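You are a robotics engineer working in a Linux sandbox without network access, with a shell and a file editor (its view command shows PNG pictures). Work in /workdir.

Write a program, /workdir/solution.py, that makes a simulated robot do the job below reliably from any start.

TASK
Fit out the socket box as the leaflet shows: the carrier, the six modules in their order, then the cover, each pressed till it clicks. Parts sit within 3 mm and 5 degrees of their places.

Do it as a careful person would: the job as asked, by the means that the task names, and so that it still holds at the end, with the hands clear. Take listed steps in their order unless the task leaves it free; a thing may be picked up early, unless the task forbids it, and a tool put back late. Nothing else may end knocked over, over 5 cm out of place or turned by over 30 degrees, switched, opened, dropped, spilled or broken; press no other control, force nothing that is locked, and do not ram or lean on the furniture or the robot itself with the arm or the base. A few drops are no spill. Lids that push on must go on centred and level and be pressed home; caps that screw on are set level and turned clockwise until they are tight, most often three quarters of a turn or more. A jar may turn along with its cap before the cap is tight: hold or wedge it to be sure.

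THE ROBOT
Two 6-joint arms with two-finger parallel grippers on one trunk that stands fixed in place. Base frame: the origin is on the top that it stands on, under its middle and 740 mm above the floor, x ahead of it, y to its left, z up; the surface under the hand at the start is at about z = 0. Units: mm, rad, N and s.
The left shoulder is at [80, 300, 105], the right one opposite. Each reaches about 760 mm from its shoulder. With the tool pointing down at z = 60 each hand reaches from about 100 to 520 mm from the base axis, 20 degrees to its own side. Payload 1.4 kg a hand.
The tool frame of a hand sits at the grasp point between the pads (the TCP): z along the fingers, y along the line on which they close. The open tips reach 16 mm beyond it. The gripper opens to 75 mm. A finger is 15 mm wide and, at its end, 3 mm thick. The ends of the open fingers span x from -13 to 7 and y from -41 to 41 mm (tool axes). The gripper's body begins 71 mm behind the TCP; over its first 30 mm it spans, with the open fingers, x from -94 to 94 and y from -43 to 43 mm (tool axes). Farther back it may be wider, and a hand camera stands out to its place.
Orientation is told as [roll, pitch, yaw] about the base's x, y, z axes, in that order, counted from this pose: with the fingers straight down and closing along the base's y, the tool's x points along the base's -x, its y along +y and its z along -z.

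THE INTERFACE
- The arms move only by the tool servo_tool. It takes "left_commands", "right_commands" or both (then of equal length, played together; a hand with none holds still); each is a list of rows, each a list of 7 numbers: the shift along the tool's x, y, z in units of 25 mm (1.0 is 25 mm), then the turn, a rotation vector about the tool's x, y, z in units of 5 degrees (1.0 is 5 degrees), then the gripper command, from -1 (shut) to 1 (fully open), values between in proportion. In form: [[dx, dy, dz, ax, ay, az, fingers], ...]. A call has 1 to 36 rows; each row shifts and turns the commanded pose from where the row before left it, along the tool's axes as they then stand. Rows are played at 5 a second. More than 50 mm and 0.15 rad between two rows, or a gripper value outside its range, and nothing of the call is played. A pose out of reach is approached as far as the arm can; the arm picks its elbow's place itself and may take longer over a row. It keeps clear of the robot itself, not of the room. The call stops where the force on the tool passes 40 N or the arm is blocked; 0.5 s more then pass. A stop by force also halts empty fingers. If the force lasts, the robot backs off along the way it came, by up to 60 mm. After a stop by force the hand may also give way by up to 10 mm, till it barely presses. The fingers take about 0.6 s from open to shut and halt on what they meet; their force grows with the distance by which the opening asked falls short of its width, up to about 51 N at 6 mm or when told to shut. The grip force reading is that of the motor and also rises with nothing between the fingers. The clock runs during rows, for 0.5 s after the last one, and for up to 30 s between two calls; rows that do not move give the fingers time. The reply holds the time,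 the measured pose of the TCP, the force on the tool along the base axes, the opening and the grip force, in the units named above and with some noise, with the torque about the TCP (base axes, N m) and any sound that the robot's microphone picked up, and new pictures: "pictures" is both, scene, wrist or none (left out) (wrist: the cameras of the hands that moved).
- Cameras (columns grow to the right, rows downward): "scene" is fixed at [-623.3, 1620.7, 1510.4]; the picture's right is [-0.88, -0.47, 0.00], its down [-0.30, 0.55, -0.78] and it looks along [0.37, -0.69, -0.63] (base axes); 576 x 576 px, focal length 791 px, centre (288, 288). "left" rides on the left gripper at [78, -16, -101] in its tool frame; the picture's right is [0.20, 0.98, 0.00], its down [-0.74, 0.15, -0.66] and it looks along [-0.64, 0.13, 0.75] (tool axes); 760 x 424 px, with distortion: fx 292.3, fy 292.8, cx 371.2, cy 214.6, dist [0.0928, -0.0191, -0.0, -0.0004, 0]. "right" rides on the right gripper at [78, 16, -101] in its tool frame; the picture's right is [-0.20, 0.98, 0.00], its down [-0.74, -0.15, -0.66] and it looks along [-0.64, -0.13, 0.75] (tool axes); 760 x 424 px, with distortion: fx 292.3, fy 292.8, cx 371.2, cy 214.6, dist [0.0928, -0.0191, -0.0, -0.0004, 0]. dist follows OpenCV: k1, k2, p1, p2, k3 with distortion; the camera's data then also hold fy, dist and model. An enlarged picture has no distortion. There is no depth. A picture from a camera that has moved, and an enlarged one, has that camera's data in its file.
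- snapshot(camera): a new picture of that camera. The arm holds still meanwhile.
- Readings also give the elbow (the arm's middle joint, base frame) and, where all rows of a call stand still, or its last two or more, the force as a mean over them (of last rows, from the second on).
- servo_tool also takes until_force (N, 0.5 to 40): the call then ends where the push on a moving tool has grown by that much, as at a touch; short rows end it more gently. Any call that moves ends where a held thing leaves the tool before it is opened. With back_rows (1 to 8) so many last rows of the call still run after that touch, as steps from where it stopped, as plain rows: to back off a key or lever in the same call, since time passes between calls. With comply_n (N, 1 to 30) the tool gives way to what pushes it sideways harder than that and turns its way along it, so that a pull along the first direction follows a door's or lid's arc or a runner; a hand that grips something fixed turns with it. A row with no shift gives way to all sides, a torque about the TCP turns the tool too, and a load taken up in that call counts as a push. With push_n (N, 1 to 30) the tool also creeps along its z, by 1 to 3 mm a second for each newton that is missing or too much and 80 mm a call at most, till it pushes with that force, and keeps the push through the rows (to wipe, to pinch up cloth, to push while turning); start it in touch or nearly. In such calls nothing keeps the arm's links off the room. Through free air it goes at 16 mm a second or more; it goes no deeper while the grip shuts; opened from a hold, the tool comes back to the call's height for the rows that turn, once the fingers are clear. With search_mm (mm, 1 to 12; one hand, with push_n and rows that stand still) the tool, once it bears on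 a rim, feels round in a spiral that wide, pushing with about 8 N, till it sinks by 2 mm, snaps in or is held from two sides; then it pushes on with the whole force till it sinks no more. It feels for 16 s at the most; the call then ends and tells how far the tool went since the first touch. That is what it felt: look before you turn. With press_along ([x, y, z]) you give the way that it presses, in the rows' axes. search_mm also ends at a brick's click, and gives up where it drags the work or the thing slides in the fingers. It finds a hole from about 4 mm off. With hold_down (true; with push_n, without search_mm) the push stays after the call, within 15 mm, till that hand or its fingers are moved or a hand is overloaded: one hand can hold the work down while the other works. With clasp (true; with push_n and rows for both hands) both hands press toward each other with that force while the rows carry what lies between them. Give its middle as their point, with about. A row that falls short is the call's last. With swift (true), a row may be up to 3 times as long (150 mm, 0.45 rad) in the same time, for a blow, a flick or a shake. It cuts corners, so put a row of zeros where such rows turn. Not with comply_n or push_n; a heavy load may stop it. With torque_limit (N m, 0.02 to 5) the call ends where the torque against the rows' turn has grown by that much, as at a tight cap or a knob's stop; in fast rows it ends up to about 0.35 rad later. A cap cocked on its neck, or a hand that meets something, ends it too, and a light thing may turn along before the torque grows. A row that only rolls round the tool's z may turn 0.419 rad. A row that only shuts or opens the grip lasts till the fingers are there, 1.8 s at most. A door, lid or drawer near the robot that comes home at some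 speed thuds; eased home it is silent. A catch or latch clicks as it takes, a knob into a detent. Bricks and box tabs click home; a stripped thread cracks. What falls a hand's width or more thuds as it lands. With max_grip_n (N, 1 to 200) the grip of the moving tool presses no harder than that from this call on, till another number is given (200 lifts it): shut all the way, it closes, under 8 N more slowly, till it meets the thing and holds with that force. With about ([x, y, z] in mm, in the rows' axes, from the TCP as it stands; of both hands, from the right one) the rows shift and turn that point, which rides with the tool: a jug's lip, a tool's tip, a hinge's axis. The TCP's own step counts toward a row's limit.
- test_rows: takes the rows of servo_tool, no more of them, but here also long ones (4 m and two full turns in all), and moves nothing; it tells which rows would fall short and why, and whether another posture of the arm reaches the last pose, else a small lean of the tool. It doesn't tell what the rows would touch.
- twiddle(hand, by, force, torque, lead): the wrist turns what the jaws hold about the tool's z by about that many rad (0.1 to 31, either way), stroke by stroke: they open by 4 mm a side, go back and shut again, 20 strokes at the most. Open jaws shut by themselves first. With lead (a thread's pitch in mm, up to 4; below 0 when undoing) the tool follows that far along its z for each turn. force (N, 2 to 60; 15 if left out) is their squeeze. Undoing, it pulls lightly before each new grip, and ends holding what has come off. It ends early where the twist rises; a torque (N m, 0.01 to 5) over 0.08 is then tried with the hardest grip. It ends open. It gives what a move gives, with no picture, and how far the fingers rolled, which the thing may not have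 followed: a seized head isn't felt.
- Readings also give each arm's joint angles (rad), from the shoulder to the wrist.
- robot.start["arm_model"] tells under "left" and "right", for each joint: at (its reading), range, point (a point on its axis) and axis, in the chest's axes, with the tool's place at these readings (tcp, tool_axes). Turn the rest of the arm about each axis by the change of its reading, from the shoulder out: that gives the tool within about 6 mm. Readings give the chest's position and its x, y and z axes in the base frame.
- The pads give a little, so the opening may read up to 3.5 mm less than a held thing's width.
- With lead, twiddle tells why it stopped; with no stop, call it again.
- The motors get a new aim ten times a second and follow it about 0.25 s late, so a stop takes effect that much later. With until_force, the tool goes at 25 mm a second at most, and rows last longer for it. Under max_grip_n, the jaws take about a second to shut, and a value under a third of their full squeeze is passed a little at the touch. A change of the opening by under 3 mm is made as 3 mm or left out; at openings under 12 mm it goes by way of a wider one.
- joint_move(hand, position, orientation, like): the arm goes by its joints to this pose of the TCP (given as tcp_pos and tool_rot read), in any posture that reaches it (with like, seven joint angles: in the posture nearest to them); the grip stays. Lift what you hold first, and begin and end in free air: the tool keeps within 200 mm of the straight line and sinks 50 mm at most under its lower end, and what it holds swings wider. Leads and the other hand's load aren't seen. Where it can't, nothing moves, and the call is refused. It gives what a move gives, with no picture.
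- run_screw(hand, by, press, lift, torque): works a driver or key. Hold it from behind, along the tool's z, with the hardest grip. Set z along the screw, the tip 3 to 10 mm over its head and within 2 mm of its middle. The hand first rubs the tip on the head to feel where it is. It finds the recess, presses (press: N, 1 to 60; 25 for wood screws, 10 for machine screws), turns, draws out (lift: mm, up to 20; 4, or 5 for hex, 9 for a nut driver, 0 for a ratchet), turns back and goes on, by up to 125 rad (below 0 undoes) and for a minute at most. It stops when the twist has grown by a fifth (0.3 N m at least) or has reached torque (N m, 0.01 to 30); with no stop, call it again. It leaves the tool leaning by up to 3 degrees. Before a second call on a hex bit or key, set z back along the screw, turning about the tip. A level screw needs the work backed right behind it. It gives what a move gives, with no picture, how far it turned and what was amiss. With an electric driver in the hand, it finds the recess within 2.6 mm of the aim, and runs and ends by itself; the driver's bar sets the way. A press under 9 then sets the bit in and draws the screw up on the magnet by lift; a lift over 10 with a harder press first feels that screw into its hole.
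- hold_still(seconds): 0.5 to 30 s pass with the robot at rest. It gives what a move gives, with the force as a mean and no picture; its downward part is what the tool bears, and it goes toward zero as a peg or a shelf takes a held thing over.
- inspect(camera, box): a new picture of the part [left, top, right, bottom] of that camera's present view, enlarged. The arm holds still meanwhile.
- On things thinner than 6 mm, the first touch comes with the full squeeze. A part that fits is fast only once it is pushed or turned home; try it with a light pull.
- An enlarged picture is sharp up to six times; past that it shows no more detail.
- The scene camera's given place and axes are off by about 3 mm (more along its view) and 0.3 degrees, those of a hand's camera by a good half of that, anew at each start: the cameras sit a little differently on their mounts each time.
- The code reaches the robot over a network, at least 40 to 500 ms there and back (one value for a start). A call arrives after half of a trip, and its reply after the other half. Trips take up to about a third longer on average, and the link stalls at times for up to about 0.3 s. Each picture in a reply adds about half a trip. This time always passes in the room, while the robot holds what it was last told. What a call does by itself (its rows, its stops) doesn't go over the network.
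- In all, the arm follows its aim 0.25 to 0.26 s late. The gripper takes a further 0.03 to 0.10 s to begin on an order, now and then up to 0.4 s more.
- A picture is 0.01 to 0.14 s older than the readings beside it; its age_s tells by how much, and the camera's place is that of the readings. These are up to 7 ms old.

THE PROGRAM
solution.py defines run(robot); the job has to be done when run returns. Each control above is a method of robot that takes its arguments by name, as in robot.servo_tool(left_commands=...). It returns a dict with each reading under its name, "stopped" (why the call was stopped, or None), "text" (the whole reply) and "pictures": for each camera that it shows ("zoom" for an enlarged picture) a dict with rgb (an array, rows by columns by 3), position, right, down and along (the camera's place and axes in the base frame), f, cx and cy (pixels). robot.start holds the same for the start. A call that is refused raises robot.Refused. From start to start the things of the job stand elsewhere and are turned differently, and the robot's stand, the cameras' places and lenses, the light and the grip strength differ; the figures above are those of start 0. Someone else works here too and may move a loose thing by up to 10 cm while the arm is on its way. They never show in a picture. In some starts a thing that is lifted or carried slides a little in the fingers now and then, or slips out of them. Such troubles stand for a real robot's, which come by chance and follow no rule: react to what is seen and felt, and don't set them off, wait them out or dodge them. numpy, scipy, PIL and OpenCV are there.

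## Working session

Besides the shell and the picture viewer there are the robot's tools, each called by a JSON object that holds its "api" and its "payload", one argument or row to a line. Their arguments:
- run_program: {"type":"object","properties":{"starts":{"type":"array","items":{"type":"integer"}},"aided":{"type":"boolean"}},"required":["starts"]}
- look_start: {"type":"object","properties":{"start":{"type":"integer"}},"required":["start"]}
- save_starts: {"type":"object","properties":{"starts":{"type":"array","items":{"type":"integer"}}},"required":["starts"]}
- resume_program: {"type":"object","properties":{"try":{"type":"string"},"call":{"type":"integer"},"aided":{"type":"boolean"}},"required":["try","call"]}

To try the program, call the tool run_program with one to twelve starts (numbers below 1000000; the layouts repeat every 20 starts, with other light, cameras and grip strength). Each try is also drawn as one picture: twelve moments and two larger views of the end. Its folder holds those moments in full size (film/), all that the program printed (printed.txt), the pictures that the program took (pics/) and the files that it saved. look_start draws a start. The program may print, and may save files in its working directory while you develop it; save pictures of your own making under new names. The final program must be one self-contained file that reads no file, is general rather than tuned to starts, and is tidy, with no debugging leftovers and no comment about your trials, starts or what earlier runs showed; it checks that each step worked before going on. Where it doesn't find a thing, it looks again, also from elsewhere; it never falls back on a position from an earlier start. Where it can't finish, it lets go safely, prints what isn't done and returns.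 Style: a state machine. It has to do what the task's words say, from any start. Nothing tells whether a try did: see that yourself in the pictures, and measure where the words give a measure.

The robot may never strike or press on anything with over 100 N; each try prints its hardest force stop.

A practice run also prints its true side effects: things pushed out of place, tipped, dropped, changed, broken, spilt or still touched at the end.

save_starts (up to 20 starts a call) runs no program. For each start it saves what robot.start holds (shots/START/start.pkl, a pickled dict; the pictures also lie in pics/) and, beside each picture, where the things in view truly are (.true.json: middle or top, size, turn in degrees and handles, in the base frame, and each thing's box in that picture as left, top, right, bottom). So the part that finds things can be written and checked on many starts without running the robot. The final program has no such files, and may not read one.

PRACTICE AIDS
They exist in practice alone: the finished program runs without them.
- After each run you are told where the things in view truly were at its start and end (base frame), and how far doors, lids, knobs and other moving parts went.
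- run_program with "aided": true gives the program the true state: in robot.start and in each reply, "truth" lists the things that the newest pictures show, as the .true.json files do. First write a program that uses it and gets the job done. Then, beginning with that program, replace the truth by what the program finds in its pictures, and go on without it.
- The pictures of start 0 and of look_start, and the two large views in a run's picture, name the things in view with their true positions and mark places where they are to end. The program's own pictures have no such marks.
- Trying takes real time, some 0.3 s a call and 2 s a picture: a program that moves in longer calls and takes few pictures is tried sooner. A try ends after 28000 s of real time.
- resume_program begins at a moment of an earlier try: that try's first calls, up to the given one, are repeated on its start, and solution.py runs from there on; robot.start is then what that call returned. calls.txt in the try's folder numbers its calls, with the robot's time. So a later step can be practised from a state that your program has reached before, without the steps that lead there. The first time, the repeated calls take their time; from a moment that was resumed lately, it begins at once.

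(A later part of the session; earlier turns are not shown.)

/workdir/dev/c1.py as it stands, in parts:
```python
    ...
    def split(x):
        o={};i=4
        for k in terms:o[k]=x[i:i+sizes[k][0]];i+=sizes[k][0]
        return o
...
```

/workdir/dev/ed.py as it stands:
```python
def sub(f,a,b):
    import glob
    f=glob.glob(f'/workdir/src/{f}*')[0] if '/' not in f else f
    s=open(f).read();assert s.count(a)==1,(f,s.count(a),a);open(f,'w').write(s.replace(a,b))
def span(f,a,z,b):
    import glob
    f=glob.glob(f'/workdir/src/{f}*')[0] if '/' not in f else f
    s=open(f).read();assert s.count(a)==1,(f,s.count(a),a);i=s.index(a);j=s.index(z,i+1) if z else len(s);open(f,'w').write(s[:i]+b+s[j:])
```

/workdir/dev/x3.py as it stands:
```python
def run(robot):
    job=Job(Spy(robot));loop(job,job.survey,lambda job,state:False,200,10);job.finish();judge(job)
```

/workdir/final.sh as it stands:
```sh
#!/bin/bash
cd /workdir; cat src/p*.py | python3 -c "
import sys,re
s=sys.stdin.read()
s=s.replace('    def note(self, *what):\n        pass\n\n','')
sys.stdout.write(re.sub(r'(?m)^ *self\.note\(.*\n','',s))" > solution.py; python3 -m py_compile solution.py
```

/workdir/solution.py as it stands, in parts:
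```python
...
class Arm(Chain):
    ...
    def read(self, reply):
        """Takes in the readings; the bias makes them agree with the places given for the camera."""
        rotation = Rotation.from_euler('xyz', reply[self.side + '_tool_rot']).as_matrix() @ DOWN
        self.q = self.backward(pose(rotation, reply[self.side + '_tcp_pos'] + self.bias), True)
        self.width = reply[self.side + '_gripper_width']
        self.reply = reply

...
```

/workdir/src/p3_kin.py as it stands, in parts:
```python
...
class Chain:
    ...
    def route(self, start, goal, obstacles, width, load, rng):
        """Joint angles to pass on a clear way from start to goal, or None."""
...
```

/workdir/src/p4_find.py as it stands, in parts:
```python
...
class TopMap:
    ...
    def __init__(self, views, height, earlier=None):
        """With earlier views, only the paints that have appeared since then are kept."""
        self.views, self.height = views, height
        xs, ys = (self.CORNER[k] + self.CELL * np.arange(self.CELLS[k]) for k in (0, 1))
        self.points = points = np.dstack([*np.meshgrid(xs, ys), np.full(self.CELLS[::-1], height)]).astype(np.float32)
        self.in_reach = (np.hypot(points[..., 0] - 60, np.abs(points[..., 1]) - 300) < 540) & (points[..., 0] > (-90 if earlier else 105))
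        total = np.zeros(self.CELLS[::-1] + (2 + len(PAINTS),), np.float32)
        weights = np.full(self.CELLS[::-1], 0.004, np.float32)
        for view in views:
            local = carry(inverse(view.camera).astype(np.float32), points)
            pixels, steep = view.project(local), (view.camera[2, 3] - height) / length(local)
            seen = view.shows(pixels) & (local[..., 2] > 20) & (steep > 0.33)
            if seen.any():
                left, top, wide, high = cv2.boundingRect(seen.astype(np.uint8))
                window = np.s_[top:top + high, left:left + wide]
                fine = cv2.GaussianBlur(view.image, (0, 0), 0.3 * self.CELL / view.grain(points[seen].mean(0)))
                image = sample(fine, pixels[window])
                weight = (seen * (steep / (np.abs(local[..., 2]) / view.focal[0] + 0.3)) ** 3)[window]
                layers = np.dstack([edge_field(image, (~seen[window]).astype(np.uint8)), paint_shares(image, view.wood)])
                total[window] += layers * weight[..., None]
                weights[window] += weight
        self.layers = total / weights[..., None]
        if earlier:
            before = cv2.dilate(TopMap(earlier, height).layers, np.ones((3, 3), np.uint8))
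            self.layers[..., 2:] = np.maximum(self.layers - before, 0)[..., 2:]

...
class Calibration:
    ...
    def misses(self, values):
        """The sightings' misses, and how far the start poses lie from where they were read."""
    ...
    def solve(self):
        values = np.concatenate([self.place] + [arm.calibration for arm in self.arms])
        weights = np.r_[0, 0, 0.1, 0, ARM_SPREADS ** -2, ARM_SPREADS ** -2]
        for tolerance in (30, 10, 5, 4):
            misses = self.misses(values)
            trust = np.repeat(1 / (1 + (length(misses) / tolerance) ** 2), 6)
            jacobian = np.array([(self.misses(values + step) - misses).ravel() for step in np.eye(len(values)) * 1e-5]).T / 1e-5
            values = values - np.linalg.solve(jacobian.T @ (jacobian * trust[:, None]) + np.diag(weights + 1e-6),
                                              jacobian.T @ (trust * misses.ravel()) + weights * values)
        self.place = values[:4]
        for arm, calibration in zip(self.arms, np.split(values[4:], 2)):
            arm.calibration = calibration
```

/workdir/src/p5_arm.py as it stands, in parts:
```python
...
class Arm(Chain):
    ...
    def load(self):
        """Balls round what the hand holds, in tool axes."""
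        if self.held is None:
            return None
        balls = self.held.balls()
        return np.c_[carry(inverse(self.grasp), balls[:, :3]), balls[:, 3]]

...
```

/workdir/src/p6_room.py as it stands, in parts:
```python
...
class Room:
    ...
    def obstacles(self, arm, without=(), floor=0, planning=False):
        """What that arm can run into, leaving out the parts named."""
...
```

```bash
cd /workdir && sed -n 1640,1960p solution.py
```

```text
# ---------------------------------------------------------------- the job

class Job:
    """The state machine. Each state does one step, checks it and returns the next state."""

    ASIDES = [(0, 0), (0, 0), (1.3, 0), (-1.3, 0), (0, 1.5), (0, -1.5), (2.5, 0), (-2.5, 0)]

    def __init__(self, robot):
        self.robot, self.rng = robot, np.random.default_rng(0)
        self.arms = [Arm(robot, 'left'), Arm(robot, 'right')]
        self.room = Room(self.arms)
        self.arm = self.part = self.plan = self.choice = self.place = None
        self.first_views, self.along = None, 2
        self.surveys = self.searches = self.taps = self.jams_in_hold = 0

    # ------------------------------------------------------------ getting about

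    def travel(self, arm, goal):
        """Takes the arm to these joint angles by a clear way, with the other arm out of the way."""
        self.park(self.arms[arm is self.arms[0]])
        self.move(arm, goal)

    def move(self, arm, goal):
        if arm.slack(goal) < -0.01:
            raise Interrupted('a pose is out of reach')
        if not arm.in_step:
            arm.get_in_step()
        corners = arm.route(arm.q, goal, self.room.obstacles(arm, floor=85 if self.room.box_lost else 45), max(arm.width, arm.opening), arm.load, self.rng)
        if corners is None:
            raise Interrupted('no clear way')
        arm.go(corners)

    def park(self, arm):
        if np.abs(arm.parked - arm.q).max() > 0.15:
            self.move(arm, arm.parked)
            arm.in_step = False

    def sweep(self, arm):
        """Pictures of all that lies within the arm's reach."""
        views = []
        if arm.held is None:
            arm.set_fingers(0)
        for reach, height, lean, headings in ((190, 200, 14, (-55, -15, 25, 60)), (290, 215, 22, (50, 17, -17, -50))):
            for heading in headings:
                self.travel(arm, arm.outlook(heading * DEG, reach, height, lean * DEG))
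                views.append(self.without_load(arm.look()))
        return views

    @staticmethod
    def without_load(view):
        arm = view.arm
        if arm.held:
            view.block(arm.held.shape.hulls(arm.tool @ inverse(arm.grasp)), 1.5)
        return view

    def viewpoints(self, arm, shape, placed, count, nearest, farthest):
        """Joint angles from which the camera sees much of a shape, as unlike each other as may be."""
        rng, n, middle = self.rng, 3000, carry(placed, shape.centre)
        rotations = (turns(0, rng.uniform(-0.6, 0.6, n)) @ turns(1, rng.uniform(-0.6, 0.6, n))
                     @ turns(2, rng.uniform(-np.pi, np.pi, n)) @ DOWN)
        rays = unit(arm.lens.rays(np.c_[rng.uniform(200, 560, n), rng.uniform(70, 170, n)])) @ arm.mount[:3, :3].T
        offsets = rays * rng.uniform(nearest, farthest, (n, 1)) + arm.mount[:3, 3]
        joints = arm.joints_for(pose(rotations, middle - (rotations @ offsets[..., None])[..., 0]))
        joints, chosen = joints[arm.slack(joints) > 0.12], []
        if len(joints):
            cameras = arm.tool_at(joints) @ arm.mount
            sights = cameras[:, :3, 3] - middle
            shown = arm.lens.shows(arm.lens.project(carry(inverse(cameras) @ placed, shape.points[::8]))).mean(1)
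            merit = shown - length(sights) / 900 + np.minimum(unit(sights)[:, 2], 0.8)
            merit[arm.clearance(joints, self.room.obstacles(arm, floor=60, planning=True), FULL_OPEN) < 25] = -9
            traits = joints if count > 3 else 2 * unit(sights)
            for _ in range(count):
                novelty = np.min([length(traits - traits[k]) for k in chosen], axis=0) if chosen else 0
                best = np.argmax(merit + 0.35 * np.minimum(novelty, 1.2))
                if merit[best] > -9:
                    chosen.append(best)
                    merit[best] = -9
        return sorted(joints[chosen], key=lambda q: q[5])

    def look_round(self):
        """Pictures of the box and of the table's back from new places."""
        views, shape = [], self.room.box_shape
        for arm in self.arms:
            for placed, count in (self.room.box, 3), (shift(20, arm.sign * 150), 1), (shift(20, arm.sign * 480), 1):
                for goal in self.viewpoints(arm, shape, placed, count, 250, 400):
                    self.travel(arm, goal)
                    views.append(arm.look())
        return views

    # ------------------------------------------------------------ looking

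    def scene_view(self, middle, half):
        wide = View.of(self.robot.start['pictures']['scene'])
        box = frame_round(wide.pixels(middle + CORNERS * half), wide.size)
        return View.of(self.robot.inspect(camera='scene', box=box)['pictures']['zoom'])

    def locate_box(self, views):
        """Finds the box anywhere in the views."""
        shape, best = self.room.assembly(), None
        for view in best_views(views, shape, shift(270, 50), 9):
            best = best_of([best, find_box(view, shape)])
            if best.edges > 0.6 and best.seen > 0.6:
                break
        if best is None or best.edges < 0.45:
            raise Interrupted('the box is not in sight')
        self.room.box = right_way_round(views, shape, flat_pose(*best.pose[:2, 3], 0, yaw_of(best.pose)))

    def calibrate(self, views):
        """Calibrates the arms on the box, from the views given and from more that are taken for it."""
        room, shape = self.room, self.room.box_shape
        calibration = Calibration(self.arms, room.box)

        def sight(view):
            known = sum(sighting[0] is view.arm for sighting in calibration.sightings) > 1
            room.update_views([view])
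            fit = seek_widely(view, shape, room.box, 30 if known else 70, (3 if known else 7) * DEG, self.rng)
            good = fit.edges > max(0.63 - 0.03 * self.surveys, 0.5) and fit.seen > 0.4
            if good:
                calibration.add(fit)
                calibration.solve()
                room.box = calibration.box
            return good

        for arm in self.arms:
            for view in best_views([view for view in views if view.arm is arm], shape, room.box, 4):
                sight(view)
        for arm in self.arms:
            failures = 0
            for goal in self.viewpoints(arm, shape, room.box, 8, 200, 420):
                self.travel(arm, goal)
                failures += not sight(arm.look_at(carry(room.box, shape.corners)))
                if failures > 2:
                    raise Interrupted('the box is not where it was')
        room.update_views(views)
        room.box_height = room.box[2, 3]

    def study(self, part, guess):
        """Looks closely at a place from two sides; notes the part's pose if it lies there."""
        shape, views = part.shape, []
        middle = carry(guess, shape.centre)
        for arm in sorted(self.arms, key=lambda arm: length(arm.base - middle)):
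            for goal in [] if views or arm.held else self.viewpoints(arm, shape, guess, 2, 190, 400):
                self.travel(arm, goal)
                views.append(arm.look_at(middle + (carry(guess, shape.corners) - middle) * (1.2 if part.frame else 1.7)))
        merit, placed = recognise(views, part, guess) if views else (0, None)
        found = merit > 0.42 and (not self.room.over_box(part, placed) or part.lifted and merit > 0.5)
        if found:
            part.pose, part.in_doubt = placed, False
        return found

    def find_parts(self, views):
        """Finds each loose part that is no longer where it was seen, on the table or else on the box."""
        room = self.room
        for part in room.loose:
            fits = [track(view, part.shape, part.pose, 8, 0, (3, 3, 2, 0.02, 0.02, 0.05))
                    for view in best_views(views, part.shape, part.pose, 3)]
            if max((fit.score for fit in fits), default=0) < 0.45 and not self.study(part, part.pose):
                part.pose = None
        for part in sorted(room.missing, key=lambda part: (not part.frame, part.paint in ('white', 'dark'), part.paint == 'dark')):
            taken = [other.middle for other in room.parts if other.pose is not None and not other.frame and not part.frame]
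            guesses = candidates(self.top_maps(views, part), part, taken + part.shunned)
            for guess in islice((guess for guess in guesses if part.lifted or not room.over_box(part, guess)), 6):
                if self.study(part, guess):
                    break
            part.shunned = []

    def top_maps(self, views, part):
        """Maps to seek a part in: of the table, of what is new on it and, if it may have fallen there, on the box."""
        room = self.room
        yield TopMap(room.masked(views, True), 23)
        heights = (23, 40, RIM + part.entry / 2 + 8 * (part is room.parts[-1]))
        for height in heights[:3 if part.lifted else 1 if self.first_views else 0]:
            yield TopMap(room.masked(views, False), height, self.first_views)

    def watch(self, arm, part, rises=(0,)):
        """Fits a loose part anew from where the hand is; it may lie higher than thought by one of the rises."""
        view = arm.look_at(part.middle + (carry(part.pose, part.shape.corners) - part.middle) * (1.1 if part.frame else 1.5))
        self.room.block_nearer(view, part)
        view.screens = [(self.room.assembly(), self.room.box)]

        def fit_near(placed):
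            return track(view, part.shape, placed, 12, (3 if part.frame else 10) * DEG, (8, 8, 3, 0.05, 0.05, 0.15))

        fit = max((fit_near(shift(z=rise) @ part.pose) for rise in rises), key=lambda fit: fit.merit)
        for placed in [fit.pose @ shift(along) for along in (PITCH, -PITCH) if part.frame and fit.merit < 0.65]:
            other = fit_near(placed)
            fit = other if other.merit > fit.merit + 0.1 else fit
        if fit.edges * (0.65 + 0.35 * fit.paint) < 0.5 or fit.seen < 0.15:
            part.in_doubt = True
            raise Interrupted(f'the {part.name} is not as it was')
        part.pose = fit.pose @ QUARTER_TURN if pins_across([view], part, fit.pose) else fit.pose

    def check_hold(self, arm, doubt=0.0):
        """Checks that the part is still in the fingers, and sees how it sits there.

        Against a cluttered ground, a new fit has to beat the old one by the doubt.
        """
        part = arm.held
        if arm.width < arm.held_width - 6:
            raise Interrupted(f'the {part.name} is not in the fingers')
        view = arm.look_at(carry(arm.tool @ inverse(arm.grasp), part.shape.corners + CORNERS * 8))
        view.blocked, view.screens = view.behind_fingers, [(self.room.assembly(), self.room.box)]
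        steady, fit = in_fingers(view, part, arm.tool, arm.grasp)
        if fit.edges > 0.4 and fit.merit > steady.merit * (1 + doubt) - 0.02:
            arm.grasp = inverse(fit.pose) @ arm.tool
            if pins_across([view], part, fit.pose):
                arm.grasp = QUARTER_TURN @ arm.grasp
                raise Interrupted(f'the {part.name} is held crosswise')

    def watch_box(self, arm, along=2.0, covered=None):
        """Fits the box anew from where the hand is; its place along its length is known to within that much."""
        room, shape = self.room, self.room.assembly()
        view = self.without_load(arm.look_at(carry(room.box, shape.corners)))
        if covered:
            view.block(covered.shape.hulls(covered.pose), 2)
        level = flat_pose(*room.box[:2, 3], room.box_height, yaw_of(room.box))
        sigmas, last = (along, 2, 1, 0.002, 0.002, 0.01), shift(z=room.box[2, 3] - room.box_height) @ level
        fit = track(view, shape, level, 8 if along > 1 else 0, 1.5 * DEG, sigmas, level)
        for aside in (0, 2.5, -2.5) if fit.edges < 0.62 else ():
            other = track(view, shape, last @ shift(y=aside), 0, 0, sigmas, level)
            fit = other if other.edges > fit.edges + 0.04 else fit
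        if fit.edges < 0.4 or fit.seen < 0.08:
            room.box_lost = True
            raise Interrupted('the box is not where it was')
        room.box = fit.pose

    # ------------------------------------------------------------ states

    def survey(self):
        """Looks over the table, finds the box, calibrates the arms on it and finds the rest."""
        room, views = self.room, []
        self.surveys += 1
        for arm in self.arms:
            arm.calibration = np.zeros(len(ARM_SPREADS))
            self.park(arm)
        scene = [self.scene_view((270, 50, 30), (140, 210, 0)), self.scene_view((540, 80, 130), (60, 350, 130))]
        table = np.array(list(product(range(120, 400, 10), range(-450, 450, 10), [0.0])))
        for arm in self.arms:
            own = self.sweep(arm)
            arm.tint = np.median(np.vstack([sample(view.image, view.pixels(table))[
                view.shows(view.pixels(table)) & (length(table - view.camera[:3, 3]) < 450)] for view in own]), axis=0)
            for view in own:
                view.balance(arm.tint)
            views += own
        self.locate_box(views + scene[:1])
        self.calibrate(views)
        room.leaflet = find_leaflet(views + scene[1:], room.leaflet_shape)
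        if room.leaflet is None:
            raise Interrupted('the leaflet is not in sight')
        self.find_parts(views)
        room.find_boards(room.masked(views, True))
        self.first_views = views
        return self.choose

    def search(self):
        """Looks for the box and the parts again."""
        room = self.room
        views = [view for arm in self.arms for view in self.sweep(arm)]
        shape = room.assembly()
        fits = [track(view, shape, room.box, 8, 0, (3, 3, 2, 0.003, 0.003, 0.01)) for view in best_views(views, shape, room.box, 3)]
        if room.box_lost or max((fit.edges for fit in fits), default=0) < 0.5:
            self.locate_box(views)
            room.box_lost = False
            for arm in self.arms:
                for goal in self.viewpoints(arm, shape, room.box, 1, 200, 420):
                    self.travel(arm, goal)
                    self.watch_box(arm)
        if not any(arm.held for arm in self.arms):
            self.find_parts(views + (self.look_round() if self.searches else []))
            self.searches = self.searches + 1 if room.missing else 0
            if room.missing:
                raise Interrupted(f'the {room.missing[0].name} is not in sight')
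        return self.choose

    def choose(self):
        """Picks the next part, or one that is in its way, and the arm and grasp to take it with."""
        room, part = self.room, self.room.next_part
        if part is None:
            return None
        if room.box_lost:
            return self.search
        for arm in self.arms:
            if arm.held:
                self.arm, self.part, self.plan = arm, arm.held, Plan(room, arm.held)
                return self.carry
        if any(other.in_doubt for other in room.loose):
            return self.recheck
        if part.pose is None or room.missing and self.searches < 2:
            return self.search
        for daring in 0.0, 9.0:
            for arm in self.arms:
                arm.daring = daring
            plan = self.way_to(part)
            costs = plan.choices()
            if costs.min() < 25:
                break
        if costs.min() > 40 and not plan.part.frame:
            plan = min(plan, plan.with_nips(), key=lambda plan: plan.choices().min())
            costs = plan.choices()
        if costs.min() == np.inf:
            part.in_doubt = True
            raise Interrupted(f'the {part.name} is out of reach')
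        side, self.choice = np.unravel_index(costs.argmin(), costs.shape)
        self.arm, self.part, self.plan = self.arms[side], plan.part, plan
        return self.pick

    def way_to(self, part):
        """The plan for a part, or for a neighbour that had better be moved out of its way first."""
        plan = Plan(self.room, part)
        cost = plan.choices().min()
        near = sorted(self.room.loose, key=lambda other: length(other.middle - part.middle))[1:4]
        for group in [[other] for other in near] + [near]:
            if cost > 20 + plan.choices(group).min():
                clearing = min((Plan(self.room, other) for other in group), key=lambda other: other.choices().min())
                if clearing.choices().min() < min(cost, 60):
                    return clearing
        return plan

    def recheck(self):
        """Takes a closer look at the parts that did not show as expected; one that keeps doing so is sought elsewhere."""
```

```bash
cd /workdir && sed -n 1960,2260p solution.py
```

```text
        """Takes a closer look at the parts that did not show as expected; one that keeps doing so is sought elsewhere."""
        for part in self.room.loose:
            if part.in_doubt:
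                part.doubts += 1
                if part.doubts % 4 == 0:
                    part.shunned = [part.middle]
                if part.shunned or not self.study(part, part.pose):
                    part.pose = None
        return self.choose

    def pick(self):
        """Comes over the part, looks, goes down, grips and lifts."""
        arm, part, grasps = self.arm, self.part, self.plan.grasps
        width = grasps.widths[self.choice]
        part.failed_grasps.append(part.pose @ grasps.poses[self.choice])
        self.travel(arm, arm.joints_for(hover_over(part.pose @ grasps.poses[self.choice])))
        arm.set_fingers(min(width + FINGER_ROOM, FULL_OPEN))
        self.watch(arm, part)
        goal, costs = part.pose @ grasps.poses[self.choice], self.plan.choices()
        if not self.close_by(arm, hover_over(goal), 20) or not costs[self.arms.index(arm), self.choice] < costs.min() + 8:
            return self.choose
        arm.line(hover_over(goal, 30))
        arm.line(hover_over(goal, 18))
        self.watch(arm, part)
        goal = part.pose @ grasps.poses[self.choice]
        if not self.close_by(arm, hover_over(goal, 18), 8):
            arm.line(hover_over(arm.tool, 27))
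            return self.choose
        arm.line(hover_over(goal, 13))
        arm.settle(hover_over(goal, 13), PAD, 25, 1.2)
        arm.line(goal, 6)
        arm.settle(goal, PAD, 25, 1.2)
        miss = carry(goal, PAD) - carry(arm.tool, PAD)
        if length(miss) > 4:
            raise Interrupted(f'the fingers did not get round the {part.name}')
        arm.set_fingers(0)
        if not width - 5 < arm.width < width + 2.5:
            part.in_doubt = True
            raise Interrupted(f'the fingers did not close on the {part.name}')
        part.lifted, part.doubts, self.jams_in_hold = True, 0, 0
        arm.held, arm.held_width, arm.grasp = part, arm.width, inverse(part.pose) @ arm.tool
        arm.line(hover_over(arm.tool))
        self.check_hold(arm)
        part.failed_grasps.clear()
        return self.carry

    @staticmethod
    def close_by(arm, goal, reach):
        way = step_between(arm.tool, goal)
        return length(way[:3]) < reach and length(way[3:]) < reach * DEG

    def carry(self):
        """Decides between taking the part to its seat and setting it down for a better grasp."""
        arm, part = self.arm, self.part
        twins = np.array([arm.grasp, HALF_TURN @ arm.grasp])
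        costs = self.plan.seat_costs(arm, twins, np.full(2, arm.width))
        upright = arm.grasp[2, 2] < -np.cos(38 * DEG) and abs(arm.grasp[1, 1]) > 0.9
        central = abs(carry(arm.grasp, PAD)[0]) < (Grasps.OFF_CENTRE if part.frame else 0.45 * part.shape.half[0])
        seating = costs.min() + 2 * self.jams_in_hold if upright and central and part is self.room.next_part else np.inf
        if seating > self.plan.setting_down:
            cost, self.place = self.plan.best_place(arm)
            if cost < seating:
                return self.set_down
        if seating == np.inf:
            raise Interrupted(f'there is no place for the {part.name}')
        arm.grasp = twins[costs.argmin()]
        return self.approach

    def set_down(self):
        """Sets the part down, lets go and sees how it stands."""
        arm, part = self.arm, self.part
        self.travel(arm, arm.joints_for(hover_over(self.place @ arm.grasp)))
        self.check_hold(arm)
        goal = self.place @ arm.grasp
        arm.line(hover_over(goal, 8))
        arm.line(hover_over(goal, -1), 4)
        arm.relax()
        part.pose, part.moves = arm.tool @ inverse(arm.grasp), part.moves + 1
        self.let_go(arm, HOVER)
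        self.watch(arm, part)
        return self.choose

    def let_go(self, arm, rise):
        arm.held = None
        arm.set_fingers(min(arm.held_width + FINGER_ROOM + 2, FULL_OPEN))
        arm.line(hover_over(arm.tool, rise))

    def over_seat(self, height, along=0.0):
        """The tool's pose with the part that high over its seat; once it has jammed, a little to a new side each time."""
        part = self.part
        x, y = self.ASIDES[part.jams % len(self.ASIDES)]
        return self.room.box @ shift(x + along + part.berth, y, height) @ part.seat @ self.arm.grasp

    def side_stops(self):
        """Joint angles on either side of the box from which the part shows against the plainest ground, the better first."""
        arm, part, room, stops = self.arm, self.part, self.room, []
        obstacles, clutter = room.obstacles(arm, planning=True), Obstacles(room.standing_blocks(), -1000)
        corners = carry(inverse(arm.grasp), part.shape.corners)
        behind = np.linspace(corners, 2 * corners - arm.mount[:3, 3], 6).reshape(-1, 3)
        for side in (1, -1):
            offsets = np.array(list(product((0, -50, 50), side * np.array([70, 90, 115]), (15, 45))))
            tools = pose(position=offsets @ room.box[:3, :3].T) @ self.over_seat(part.entry)
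            joints = arm.joints_for(tools)
            fine = np.nonzero(arm.slack(joints) > 0.03)[0]
            fine = fine[arm.clearance(joints[fine], obstacles, arm.width, arm.load) > 15]
            if len(fine):
                plain = np.minimum(clutter.gaps(carry(tools[fine], behind)), 10).mean(1)
                merits = 20 * plain * (not part.frame) - length(offsets[fine])
                stops.append((merits.max(), joints[fine[merits.argmax()]]))
        return [joints for _, joints in sorted(stops, key=lambda stop: -stop[0])]

    def approach(self):
        """From beside the box, sees where its ends are and how the part sits in the fingers."""
        arm, part = self.arm, self.part
        stops = self.side_stops()[:2 if part.frame else 1]
        for k, goal in enumerate(stops):
            self.travel(arm, goal)
            self.watch_box(arm, 0.4 if k else 2)
        self.check_hold(arm)
        self.along = 0.2 if part.frame and stops else 2
        return self.steer

    def steer(self):
        """Brings the part just over its place, till a look shows it lined up."""
        arm, part = self.arm, self.part
        self.travel(arm, arm.joints_for(self.over_seat(part.entry)))
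        for k, height in enumerate([part.entry - 3] + [part.mouth + 2.5] * 7):
            self.watch_box(arm, self.along)
            if part.frame and k < 3:
                self.check_hold(arm, 0.1)
            foot = part.shape.corners[::2]
            miss = carry(inverse(self.over_seat(height) @ inverse(arm.grasp)) @ arm.tool @ inverse(arm.grasp), foot) - foot
            if k > 1 and np.abs(miss[:, :2]).max() < 0.6 + 0.05 * k and abs(miss[:, 2].mean()) < 2.5:
                break
            goal = self.over_seat(height)
            if length(step_between(arm.tool, goal)[:3]) > 2.5:
                arm.line(goal, 6)
            arm.settle(goal, carry(inverse(arm.grasp), np.zeros(3)), part.shape.half[0], 0.7 if k else 1.5)
        return self.lower

    def lower(self):
        """Lowers the part into its place, easing it off its neighbour's cap; if it stays too high, lifts it again."""
        arm, part = self.arm, self.part
        arm.clicked, self.taps = False, 0
        arm.line(self.over_seat(0), 4)
        for along in 2.0, 4.0:
            if not arm.clicked and part.snug < self.height_over_seat() < part.mouth - 6:
                arm.push(8, PAD, arm.joints_for(self.over_seat(0, along)))
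        if not arm.clicked and self.height_over_seat() > part.snug + min(part.jams, 4):
            self.withdraw()
        return self.press

    def withdraw(self):
        self.part.jams += 1
        self.jams_in_hold += 1
        self.arm.line(hover_over(self.arm.tool, self.part.entry - self.height_over_seat()), 6)
        raise Interrupted(f'the {self.part.name} did not go in')

    def height_over_seat(self):
        return step_between(self.room.box @ self.part.seat, self.arm.tool @ inverse(self.arm.grasp))[2]

    def bear_down(self, tool):
        """Presses ever harder from that pose of the tool, till the part clicks."""
        arm = self.arm
        try:
            for force in (8, 14, 20, 26, 32):
                if not arm.clicked:
                    arm.push(force, PAD, arm.joints_for(tool))
            arm.relax()
        except Interrupted as reason:
            if not arm.clicked:
                print(f'The press ended early: {reason}.')

    def press(self):
        """Presses the part home through the grip, and lets go."""
        self.bear_down(self.over_seat(0))
        if not self.arm.clicked and self.height_over_seat() > 5:
            self.withdraw()
        self.part.pose, self.part.fitted = self.room.box @ self.part.seat, self.arm.clicked
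        self.let_go(self.arm, 35)
        return self.verify

    def verify(self):
        """A part that has clicked is fitted. Any other is looked at, and pressed again or taken up anew."""
        arm, part = self.arm, self.part
        part.fitted = arm.clicked
        if not part.fitted:
            self.watch_box(arm, covered=part)
            self.watch(arm, part, range(0, int(part.mouth), 4))
            miss = step_between(self.room.box @ part.seat, part.pose)
            if length(miss[:2]) < 3.5 and miss[2] < 10 and length(miss[3:]) < 5 * DEG and self.taps < 2:
                return self.tap
        arm.line(hover_over(arm.tool, 20))
        return self.choose

    def tap(self):
        """Presses on the part with the fingertips: in a socket's bowl, on the carrier's middle rib, else on the rims."""
        arm, part = self.arm, self.part
        self.taps += 1
        top, opening = ((BOWL_FLOOR, 0) if part.socket else (CAP_TOP, 34) if not part.frame else
                        (CARRIER_TOP, 20) if part.paint == 'dark' else (COVER_TOP, 50))
        rotation = self.over_seat(0)[:3, :3]
        goal = pose(rotation, carry(self.room.box @ part.seat, top * EZ) - rotation @ (1, 0, TIP))
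        above = 16 if part.socket else 7
        arm.line(hover_over(goal, above + 8))
        arm.set_fingers(opening)
        arm.line(hover_over(goal, above), 6)
        arm.settle(hover_over(goal, above), PAD, 25, 1.0)
        arm.line(goal, 4)
        self.bear_down(goal)
        part.pose, part.fitted = self.room.box @ part.seat, arm.clicked
        arm.line(hover_over(goal, above + 15))
        arm.set_fingers(min(arm.held_width + FINGER_ROOM, FULL_OPEN))
        return self.verify

    def recover(self):
        """Frees the hands after a setback."""
        for arm in self.arms:
            self.free_hand(arm)
        return self.choose if self.first_views else self.survey

    @staticmethod
    def free_hand(arm):
        """Notes a part that has slipped out, lets go of a grip that did not take, and raises the hand."""
        if arm.held and arm.width < arm.held_width - 6:
            arm.held.pose, arm.held = None, None
        if arm.held is None and arm.opening == 0 and arm.width > 5:
            arm.set_fingers(min(arm.width + FINGER_ROOM, FULL_OPEN))
        if arm.tool[2, 3] < 115:
            with suppress(Interrupted):
                arm.line(hover_over(arm.tool, min(45, 125 - arm.tool[2, 3])))

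    def finish(self):
        """Sets down what is still held, takes the hands away and tells what is left to do."""
        for arm in self.arms:
            for step in (self.free_hand, self.put_away, self.park):
                try:
                    step(arm)
                except Interrupted as reason:
                    print(f'The {arm.side} arm could not clear away: {reason}.')
        left = [part.name for part in self.room.parts if not part.fitted]
        print('Not fitted: ' + ', '.join(left) + '.' if left else 'All parts are fitted.')

    def put_away(self, arm):
        if arm.held:
            self.arm, self.part = arm, arm.held
            self.place = Plan(self.room, arm.held).best_place(arm)[1]
            if self.place is None:
                raise Interrupted(f'there is no place for the {arm.held.name}')
            self.set_down()


MOST_STEPS, MOST_SETBACKS, MOST_SEARCHES = 300, 25, 5


def run(robot):
    job, setbacks = Job(robot), 0
    state = job.survey
    for _ in range(MOST_STEPS):
        try:
            state = state()
        except (Interrupted, np.linalg.LinAlgError) as reason:
            print(f'Setback in {state.__name__}: {reason}.')
            setbacks += 1
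            state = job.recover
        if state is None or setbacks > MOST_SETBACKS or job.searches >= MOST_SEARCHES:
            break
    job.finish()
```

```bash
cd /workdir && cat > dev/unused.py <<'EOF'
import ast,re,collections
s=open('/workdir/solution.py').read()
t=ast.parse(s)
loads=collections.Counter(); attrl=collections.Counter(); attrs=collections.Counter()
for n in ast.walk(t):
    if isinstance(n,ast.Name) and isinstance(n.ctx,ast.Load): loads[n.id]+=1
    if isinstance(n,ast.Attribute):
        (attrl if isinstance(n.ctx,ast.Load) else attrs)[n.attr]+=1
for n in t.body:
    if isinstance(n,(ast.FunctionDef,ast.ClassDef)) and not loads[n.name]: print('unused top',n.name)
    if isinstance(n,(ast.Import,ast.ImportFrom)):
        for a in n.names:
            if not loads[a.asname or a.name]: print('unused import',a.name)
    if isinstance(n,ast.Assign):
        for x in ast.walk(n):
            if isinstance(x,ast.Name) and isinstance(x.ctx,ast.Store) and not loads[x.id]: print('unused const',x.id)
    if isinstance(n,ast.ClassDef):
        for m in n.body:
            if isinstance(m,ast.FunctionDef) and not m.name.startswith('__') and not attrl[m.name]: print('unused method',n.name,m.name)
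            if isinstance(m,ast.Assign):
                for x in ast.walk(m):
                    if isinstance(x,ast.Name) and isinstance(x.ctx,ast.Store) and not attrl[x.id]: print('unused class const',x.id)
for a in attrs:
    if not attrl[a]: print('attr only stored',a)
for f in ast.walk(t):
    if isinstance(f,ast.FunctionDef):
        l={x.id for x in ast.walk(f) if isinstance(x,ast.Name) and isinstance(x.ctx,ast.Load)}
        st={x.id for x in ast.walk(f) if isinstance(x,ast.Name) and isinstance(x.ctx,ast.Store)}|{a.arg for a in f.args.args}
        for v in st-l-{'_','self','cls'}: print('unused local',f.name,v)
print('long lines',[(i+1,len(l)) for i,l in enumerate(s.split('\n')) if len(l)>135])
EOF
python3 dev/unused.py; grep -n "\.index\b\|\.jams\b\|\.moves\b" solution.py | head -20; grep -n "index" dev/hooks.py dev/x3.py | head
```

```text
long lines [(932, 138), (1084, 136), (1668, 155)]
150:        self.spot_paints = np.array([PAINTS.index(c) for c, _ in self.spots], int)
298:        self.failed_grasps, self.shunned, self.doubts, self.moves, self.jams, self.pin_evidence = [], [], 0, 0, 0, 0
477:        self.points, self.index, points = shape.points[seen], np.nonzero(seen)[0], points[seen]
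964:        layer = np.ascontiguousarray(self.layers[..., 2 + PAINTS.index(paint)])
1520:        self.setting_down = 5.0 + 3 * max(part.moves - 2, 0)
1979:        if not self.close_by(arm, hover_over(goal), 20) or not costs[self.arms.index(arm), self.choice] < costs.min() + 8:
2037:        part.pose, part.moves = arm.tool @ inverse(arm.grasp), part.moves + 1
2050:        x, y = self.ASIDES[part.jams % len(self.ASIDES)]
2108:        if not arm.clicked and self.height_over_seat() > part.snug + min(part.jams, 4):
2113:        self.part.jams += 1
dev/hooks.py:51:    elif tag=='choice':g=job.plan.grasps.poses[job.choice];say('CHOICE',job.part.name,arm.side,f'cost {w[0]:.1f} lean {np.arccos(-g[2,2])/DEG:.0f} tool tilt {np.arccos(-(job.part.pose@g)[2,2])/DEG:.0f} seat',job.plan.seating[job.arms.index(arm),job.choice] if np.ndim(job.plan.onward) else ('NIP',carry(g,PAD)))
```

```bash
cd /workdir && cat > /tmp/e.py <<'EOF'
exec(open('/workdir/dev/ed.py').read())
sub('p2',"self.points, self.index, points = shape.points[seen], np.nonzero(seen)[0], points[seen]","self.points, points = shape.points[seen], points[seen]")
sub('p8',"""        corners = arm.route(arm.q, goal, self.room.obstacles(arm, floor=85 if self.room.box_lost else 45), max(arm.width, arm.opening), arm.load, self.rng)
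""","""        obstacles = self.room.obstacles(arm, floor=85 if self.room.box_lost else 45)
        corners = arm.route(arm.q, goal, obstacles, max(arm.width, arm.opening), arm.load, self.rng)
""")
sub('p4',"""        self.in_reach = (np.hypot(points[..., 0] - 60, np.abs(points[..., 1]) - 300) < 540) & (points[..., 0] > (-90 if earlier else 105))
""","""        from_foot = np.hypot(points[..., 0] - 60, np.abs(points[..., 1]) - 300)
        self.in_reach = (from_foot < 540) & (points[..., 0] > (-90 if earlier else 105))
""")
sub('p4',"""            jacobian = np.array([(self.misses(values + step) - misses).ravel() for step in np.eye(len(values)) * 1e-5]).T / 1e-5
""","""            steps = np.eye(len(values)) * 1e-5
            jacobian = np.array([(self.misses(values + step) - misses).ravel() for step in steps]).T / 1e-5
""")
EOF
python3 /tmp/e.py; ./final.sh; python3 dev/unused.py; ls runs | tail -15; ls runs/039_start129; sed -n 44,52p runs/039_start129/calls.txt | cut -c1-300; cat dev/lib.py | head -60
```

```text
long lines [(1085, 136)]
037_start123
037_start124
038_start120
039_start125
039_start126
039_start127
039_start128
039_start129
039_start130
039_start131
039_start132
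039_start133
039_start134
039_start135
039_start142
calls.txt
ck162.pkl
ck182.pkl
ck189.pkl
ck202.pkl
ck203.pkl
ck210.pkl
ck211.pkl
ck225.pkl
ck229.pkl
ck268.pkl
ck269.pkl
ck275.pkl
ck276.pkl
ck291.pkl
ck302.pkl
ck313.pkl
ck317.pkl
ck330.pkl
ck332.pkl
ck338.pkl
ck339.pkl
ck351.pkl
ck362.pkl
ck374.pkl
ck378.pkl
ck400.pkl
ck402.pkl
ck407.pkl
ck408.pkl
ck422.pkl
ck432.pkl
ck445.pkl
ck449.pkl
ck457.pkl
ck458.pkl
ck463.pkl
ck464.pkl
ck479.pkl
ck490.pkl
ck506.pkl
ck510.pkl
ck536.pkl
ck537.pkl
ck542.pkl
ck543.pkl
ck556.pkl
ck560.pkl
ck583.pkl
ck584.pkl
ck589.pkl
ck590.pkl
ck604.pkl
ck610.pkl
ck626.pkl
ck627.pkl
ck633.pkl
ck634.pkl
film
film.png
log.pkl
log.txt
pics
printed.txt
solution.py
44 82.4 s servo_tool
45 83.4 s joint_move
46 88.1 s servo_tool
47 88.5 s inspect
48 94.3 s servo_tool
49 95.5 s servo_tool
50 96.6 s joint_move
51 101.3 s servo_tool
52 101.6 s inspect
import os,glob,json,pickle,time,sys
os.environ['OMP_NUM_THREADS']=os.environ['OPENBLAS_NUM_THREADS']='1'
for _f in sorted(glob.glob('/workdir/src/p*.py')): exec(compile(open(_f).read(),_f,'exec'))
cv2.setNumThreads(1)
np.set_printoptions(precision=2,suppress=True,linewidth=190)
def tilt_of(T):return np.arccos(np.clip(T[2,2],-1,1))
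LAY=[0,1,2,6,7,9,11,12,13,19]
def truth(s):
    T={}
    for c in('scene','left','right'):
        for t in json.load(open(f'/workdir/shots/{s%20}/pics/000_{c}.true.json'))['things']:
            n=t['name'];T[n.split()[-1] if n in('socket box','socket strip leaflet') else n.split()[1]+'board' if 'board' in n else n.split()[0]]=t
    return T
def szooms(s): return dict(zip(['box','carrier','cover','board','leaflet'],sorted(glob.glob(f'/workdir/runs/008_start{s}/pics/*zoom.png'))))
def loadpic(f):
    p=json.load(open(f[:-4]+'.json'));p['rgb']=cv2.imread(f)[:,:,::-1].copy();return p
def loadpng(f): return View.of(loadpic(f))
def bgr(v,sc=1): return cv2.resize(np.clip(v.image[:,:,::-1],0,255).astype(np.uint8),None,fx=sc,fy=sc,interpolation=cv2.INTER_CUBIC if sc>=1 else cv2.INTER_AREA)
def draw(v,m,T,sc=1,im=None,col=(0,255,0)):
    if im is None: im=bgr(v,sc)
    X=inverse(v.camera)@T
    ok=~m.hides(m.points,inverse(X)[:3,3])
    for p,d in zip(m.points[ok],m.tangents[ok]):
        P=carry(X,np.array([p-d*.7,p+d*.7]))
        if P[0,2]<20:continue
        a,b=(v.project(P)+.5)*sc-.5
        if abs(a).max()<5000: cv2.line(im,tuple((a*16).astype(int)),tuple((b*16).astype(int)),col,1,cv2.LINE_AA,4)
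    return im
def label(im,t,y=14): cv2.putText(im,t,(3,y),0,0.45,(0,0,0),3);cv2.putText(im,t,(3,y),0,0.45,(0,255,255),1);return im
def grid(ims,cols):
    h=max(i.shape[0] for i in ims);w=max(i.shape[1] for i in ims);m=np.zeros((-(-len(ims)//cols)*h,cols*w,3),np.uint8)
    for k,i in enumerate(ims):m[k//cols*h:k//cols*h+i.shape[0],k%cols*w:k%cols*w+i.shape[1]]=i
    return m
def loadlog(run):
    L=[e for e in pickle.load(open(f'/workdir/runs/{run}/log.pkl','rb')) if 'pic' in e]
    for e in L:e['pic']['rgb']=cv2.imdecode(e['pic']['rgb'],1)
    return L
def bundle(make,D,obs,reaches,prior=(30,30,30,.2,.2,.2),quiet=False):
    """obs: [view,pose]; fits the dims in D"""
    D=dict(D);free=list(D);n=len(free)
    for reach in reaches:
        m=make(**D);dP=[]
        cnt=None
        ends=lambda m:np.array(m.lines)
        E0=ends(m);sp=None
        # per-point line index and fraction
        li=[];fr=[];k=0
        for j,(a,b) in enumerate(m.lines):
            c=1
            t=(m.points[k]-a)@(b-a)/((b-a)@(b-a));c=int(round(.5/t))
            li+=[j]*c;fr+=[(i+.5)/c for i in range(c)];k+=c
        li=np.array(li);fr=np.array(fr)[:,None]
        for k in free:
            dE=(ends(make(**{**D,k:D[k]+.001}))-E0)/.001;dP.append(dE[li,0]*(1-fr)+dE[li,1]*fr)
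        dP=np.array(dP);A=np.eye(n)*.3;b=np.zeros(n);sc=[]
        for o in obs:
            f=Fit(o[0],m,o[1],prior,[reach,reach],False);o[1]=f.pose;sc.append(f.edges)
            r,Jp=f.misses();Jd=(dP[:,f.index]*Jp[:,:3]).sum(2).T
            s=max(reach/o[0].grain(f.pose[:3,3]),.9);w=np.sqrt(f.strength/(1+(r/(.7*s))**2))/s
            Jp=np.vstack([Jp*w[:,None],np.diag(1/np.array(prior))]);Jd=np.vstack([Jd*w[:,None],np.zeros((6,n))]);r=np.r_[r*w,np.zeros(6)]
```

```bash
cd /workdir && cat > /tmp/a.py <<'EOF'
exec(open('/workdir/dev/lib.py').read())
L=pickle.load(open('/workdir/runs/039_start129/log.pkl','rb'))
print(len(L), L[0].keys())
for i,e in enumerate(L[:60]):
    if 44<=i<=51:
        print(i,{k:(v if not isinstance(v,(dict,)) else '..') for k,v in e.items() if k not in('pic','args','truth')}.__repr__()[:900])
EOF
python3 /tmp/a.py; head -20 runs/039_start129/log.txt | cut -c1-200
```

```text
114 dict_keys(['tag', 'n', 'part', 'm', 'P', 'guess', 'views', 'fitted', 'truth'])
44 {'tag': 'hold', 'n': 317, 'part': 'black rocker', 'm': 0.768955321616735, 'P': array([[ -0.06,   1.  ,  -0.01, 359.83],
       [ -1.  ,  -0.06,  -0.01,  65.01],
       [ -0.01,   0.  ,   1.  , 104.57],
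       [  0.  ,   0.  ,   0.  ,   1.  ]]), 'guess': array([[ -0.05,   1.  ,  -0.  , 359.79],
       [ -1.  ,  -0.05,  -0.  ,  64.9 ],
       [ -0.  ,   0.  ,   1.  , 104.59],
       [  0.  ,   0.  ,   0.  ,   1.  ]]), 'views': [{'image': array([255, 216, 255, ..., 127, 255, 217], shape=(118907,), dtype=uint8), 'focal': array([775.4, 775.4]), 'centre': array([391. , 369.6]), 'radial': (0, 0), 'camera': array([[ -0.97,   0.16,   0.19, 335.78],
       [  0.24,   0.43,   0.87, -49.09],
       [  0.06,   0.89,  -0.46, 214.84],
       [  0.  ,   0.  ,   0.  ,   1.  ]]), 'size': array([760, 422]), 'blocked': array([137,  80,  78, ...,  66,  96, 130], shape=(1080,), dtype=uint8), 'wood': array([15
45 {'tag': 'box', 'n': 319, 'part': 'black rocker', 'm': 0.6572342170490106, 'P': array([[ -0.05,   1.  ,  -0.  , 293.09],
       [ -1.  ,  -0.05,   0.  ,  82.54],
       [  0.  ,   0.  ,   1.  ,   0.92],
       [  0.  ,   0.  ,   0.  ,   1.  ]]), 'guess': array([[ -0.05,   1.  ,  -0.  , 292.83],
       [ -1.  ,  -0.05,  -0.  ,  82.58],
       [ -0.  ,   0.  ,   1.  ,  -0.24],
       [  0.  ,   0.  ,   0.  ,   1.  ]]), 'views': [{'image': array([255, 216, 255, ...,  63, 255, 217], shape=(130798,), dtype=uint8), 'focal': array([302.8, 302.8]), 'centre': array([372.8, 212.6]), 'radial': (0, 0), 'camera': array([[ -0.97,   0.17,   0.19, 270.61],
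       [  0.25,   0.45,   0.86,   3.39],
       [  0.07,   0.88,  -0.48, 194.33],
       [  0.  ,   0.  ,   0.  ,   1.  ]]), 'size': array([760, 422]), 'blocked': array([137,  80,  78, ...,  66,  96, 130], shape=(2918,), dtype=uint8), 'wood': array([14
46 {'tag': 'box', 'n': 322, 'part': 'black rocker', 'm': 0.6557132258775717, 'P': array([[ -0.05,   1.  ,  -0.  , 292.63],
       [ -1.  ,  -0.05,   0.  ,  82.44],
       [  0.  ,   0.  ,   1.  ,   0.68],
       [  0.  ,   0.  ,   0.  ,   1.  ]]), 'guess': array([[ -0.05,   1.  ,  -0.  , 293.09],
       [ -1.  ,  -0.05,   0.  ,  82.54],
       [  0.  ,   0.  ,   1.  ,   0.92],
       [  0.  ,   0.  ,   0.  ,   1.  ]]), 'views': [{'image': array([255, 216, 255, ..., 169, 255, 217], shape=(132648,), dtype=uint8), 'focal': array([302.8, 302.8]), 'centre': array([372.8, 212.6]), 'radial': (0, 0), 'camera': array([[ -0.97,   0.17,   0.19, 271.48],
       [  0.24,   0.44,   0.87,   4.51],
       [  0.06,   0.88,  -0.46, 196.74],
       [  0.  ,   0.  ,   0.  ,   1.  ]]), 'size': array([760, 422]), 'blocked': array([137,  80,  78, ...,  66,  96, 130], shape=(2918,), dtype=uint8), 'wood': array([15
47 {'tag': 'box', 'n': 330, 'part': 'black rocker', 'm': 0.6449160287383465, 'P': array([[ -0.05,   1.  ,   0.  , 292.54],
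       [ -1.  ,  -0.05,   0.  ,  82.81],
       [  0.  ,  -0.  ,   1.  ,  -0.2 ],
       [  0.  ,   0.  ,   0.  ,   1.  ]]), 'guess': array([[ -0.05,   1.  ,  -0.  , 292.63],
       [ -1.  ,  -0.05,   0.  ,  82.44],
       [  0.  ,   0.  ,   1.  ,   0.68],
       [  0.  ,   0.  ,   0.  ,   1.  ]]), 'views': [{'image': array([255, 216, 255, ..., 199, 255, 217], shape=(128919,), dtype=uint8), 'focal': array([302.8, 302.8]), 'centre': array([372.8, 212.6]), 'radial': (0, 0), 'camera': array([[ -0.97,   0.16,   0.18, 271.11],
       [  0.24,   0.44,   0.87,   4.  ],
       [  0.06,   0.88,  -0.47, 181.83],
       [  0.  ,   0.  ,   0.  ,   1.  ]]), 'size': array([760, 422]), 'blocked': array([137,  80,  78, ...,  66,  96, 130], shape=(2918,), dtype=uint8), 'wood': array([14
48 {'tag': 'watch', 'n': 343, 'part': 'yellow charger', 'm': 0.8044752420753499, 'P': array([[  -0.05,    0.6 ,   -0.8 ,  395.42],
       [  -0.05,   -0.8 ,   -0.6 , -181.97],
       [  -1.  ,    0.01,    0.07,   19.37],
       [   0.  ,    0.  ,    0.  ,    1.  ]]), 'guess': array([[  -0.07,    0.6 ,   -0.8 ,  393.16],
       [  -0.06,   -0.8 ,   -0.6 , -182.32],
       [  -1.  ,    0.01,    0.09,   18.61],
       [   0.  ,    0.  ,    0.  ,    1.  ]]), 'views': [{'image': array([255, 216, 255, ...,  31, 255, 217], shape=(94911,), dtype=uint8), 'focal': array([886.7, 886.7]), 'centre': array([434.6, 624.9]), 'radial': (0, 0), 'camera': array([[  -0.47,    0.13,    0.87,  248.75],
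       [   0.87,   -0.08,    0.49, -269.7 ],
       [   0.14,    0.99,   -0.07,   96.66],
       [   0.  ,    0.  ,    0.  ,    1.  ]]), 'size': array([760, 422]), 'blocked': array([137,  80,  78, ...,  66,  96, 1
49 {'tag': 'watch', 'n': 346, 'part': 'yellow charger', 'm': 0.8203199214077807, 'P': array([[  -0.05,    0.6 ,   -0.8 ,  394.55],
       [  -0.05,   -0.8 ,   -0.6 , -181.57],
       [  -1.  ,    0.01,    0.07,   18.85],
       [   0.  ,    0.  ,    0.  ,    1.  ]]), 'guess': array([[  -0.05,    0.6 ,   -0.8 ,  395.42],
       [  -0.05,   -0.8 ,   -0.6 , -181.97],
       [  -1.  ,    0.01,    0.07,   19.37],
       [   0.  ,    0.  ,    0.  ,    1.  ]]), 'views': [{'image': array([255, 216, 255, ..., 212, 255, 217], shape=(98842,), dtype=uint8), 'focal': array([1091.2, 1091.2]), 'centre': array([416.1, 494.3]), 'radial': (0, 0), 'camera': array([[  -0.48,    0.13,    0.87,  251.14],
       [   0.87,   -0.09,    0.49, -269.52],
       [   0.14,    0.99,   -0.07,   63.74],
       [   0.  ,    0.  ,    0.  ,    1.  ]]), 'size': array([760, 422]), 'blocked': array([137,  80,  78, ...,  66,  96,
50 {'tag': 'hold', 'n': 351, 'part': 'yellow charger', 'm': 0.8059678234011662, 'P': array([[  -0.07,    0.6 ,   -0.8 ,  395.08],
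       [  -0.06,   -0.8 ,   -0.6 , -180.84],
       [  -1.  ,    0.01,    0.1 ,   64.18],
       [   0.  ,    0.  ,    0.  ,    1.  ]]), 'guess': array([[  -0.05,    0.6 ,   -0.8 ,  394.22],
       [  -0.05,   -0.8 ,   -0.6 , -180.69],
       [  -1.  ,    0.01,    0.07,   65.31],
       [   0.  ,    0.  ,    0.  ,    1.  ]]), 'views': [{'image': array([255, 216, 255, ..., 204, 255, 217], shape=(102367,), dtype=uint8), 'focal': array([1100.6, 1100.6]), 'centre': array([383.6, 351.9]), 'radial': (0, 0), 'camera': array([[  -0.48,    0.12,    0.87,  250.19],
       [   0.87,   -0.09,    0.49, -269.72],
       [   0.14,    0.99,   -0.06,   91.01],
       [   0.  ,    0.  ,    0.  ,    1.  ]]), 'size': array([760, 422]), 'blocked': array([137,  80,  78, ...,  66,  96,
51 {'tag': 'hold', 'n': 356, 'part': 'yellow charger', 'm': 0.6784621491772693, 'P': array([[   0.5 ,   -0.87,   -0.01,  298.49],
       [   0.86,    0.5 ,   -0.05, -288.08],
       [   0.05,    0.01,    1.  ,   50.09],
       [   0.  ,    0.  ,    0.  ,    1.  ]]), 'guess': array([[   0.5 ,   -0.87,    0.02,  297.38],
       [   0.87,    0.5 ,   -0.01, -289.6 ],
       [  -0.  ,    0.02,    1.  ,   50.44],
       [   0.  ,    0.  ,    0.  ,    1.  ]]), 'views': [{'image': array([255, 216, 255, ..., 145, 255, 217], shape=(103345,), dtype=uint8), 'focal': array([1110.8, 1110.8]), 'centre': array([387.3, 351.2]), 'radial': (0, 0), 'camera': array([[   0.77,   -0.62,   -0.15,  308.56],
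       [  -0.63,   -0.78,    0.04, -308.12],
       [  -0.14,    0.06,   -0.99,  221.16],
       [   0.  ,    0.  ,    0.  ,    1.  ]]), 'size': array([760, 422]), 'blocked': array([137,  80,  78, ...,  66,  96,
[0 0] == survey 
[43 8] BADSIGHT left 0.44 0.64
[43 9] BADSIGHT right 0.73 0.40
[49 11] INTERRUPTED the arm fell short
[49 11] == recover 
[49 11] == survey 
[88 19] BADSIGHT left 0.43 0.65
[88 20] BADSIGHT right 0.72 0.39
[132 38] study cover 0.83  [0.1 1.6 0.8] tilt 4/4 yaw -0
[136 43] study carrier 0.73  [ 0.1 -0.5  1.1] tilt 10/10 yaw 0
[142 46] study yellow 0.74  [-1.9 -1.6  0.3] tilt 85/85 yaw 3
[146 48] study green 0.74  [-0.3 -0.4  0.6] tilt 84/85 yaw -2
[150 51] study blue 0.78  [-0.5 -0.4  0.1] tilt 82/82 yaw 0
[154 53] study red 0.74  [ 0.2 -1.6  0.1] tilt 0/0 yaw 1
[158 55] study white 0.63  [-1.7 -1.2  0.7] tilt 1/0 yaw 1
[162 57] study black 0.72  [-0.1 -1.3 -0.4] tilt 88/85 yaw -4
[162 63] box [ 0.5 -0.7 -0.5] yaw 0.3
[162 63] leaflet [1.8 0.9 0. ] yaw -0.2
[162 63] coverboard [ 0.9  2.1 -0.5] yaw 179.4
[162 63] moduleboard [ 1.3 -1.1 -0.5] yaw -179.8
```

```bash
cd /workdir && cat > solution.py <<'EOF'
def run(robot):
    print(robot.start['text'])
    robot.snapshot(camera='scene')
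    robot.snapshot(camera='left')
    r=robot.hold_still(seconds=1)
    print(r['text'])
EOF
```

```text
(no output)
```

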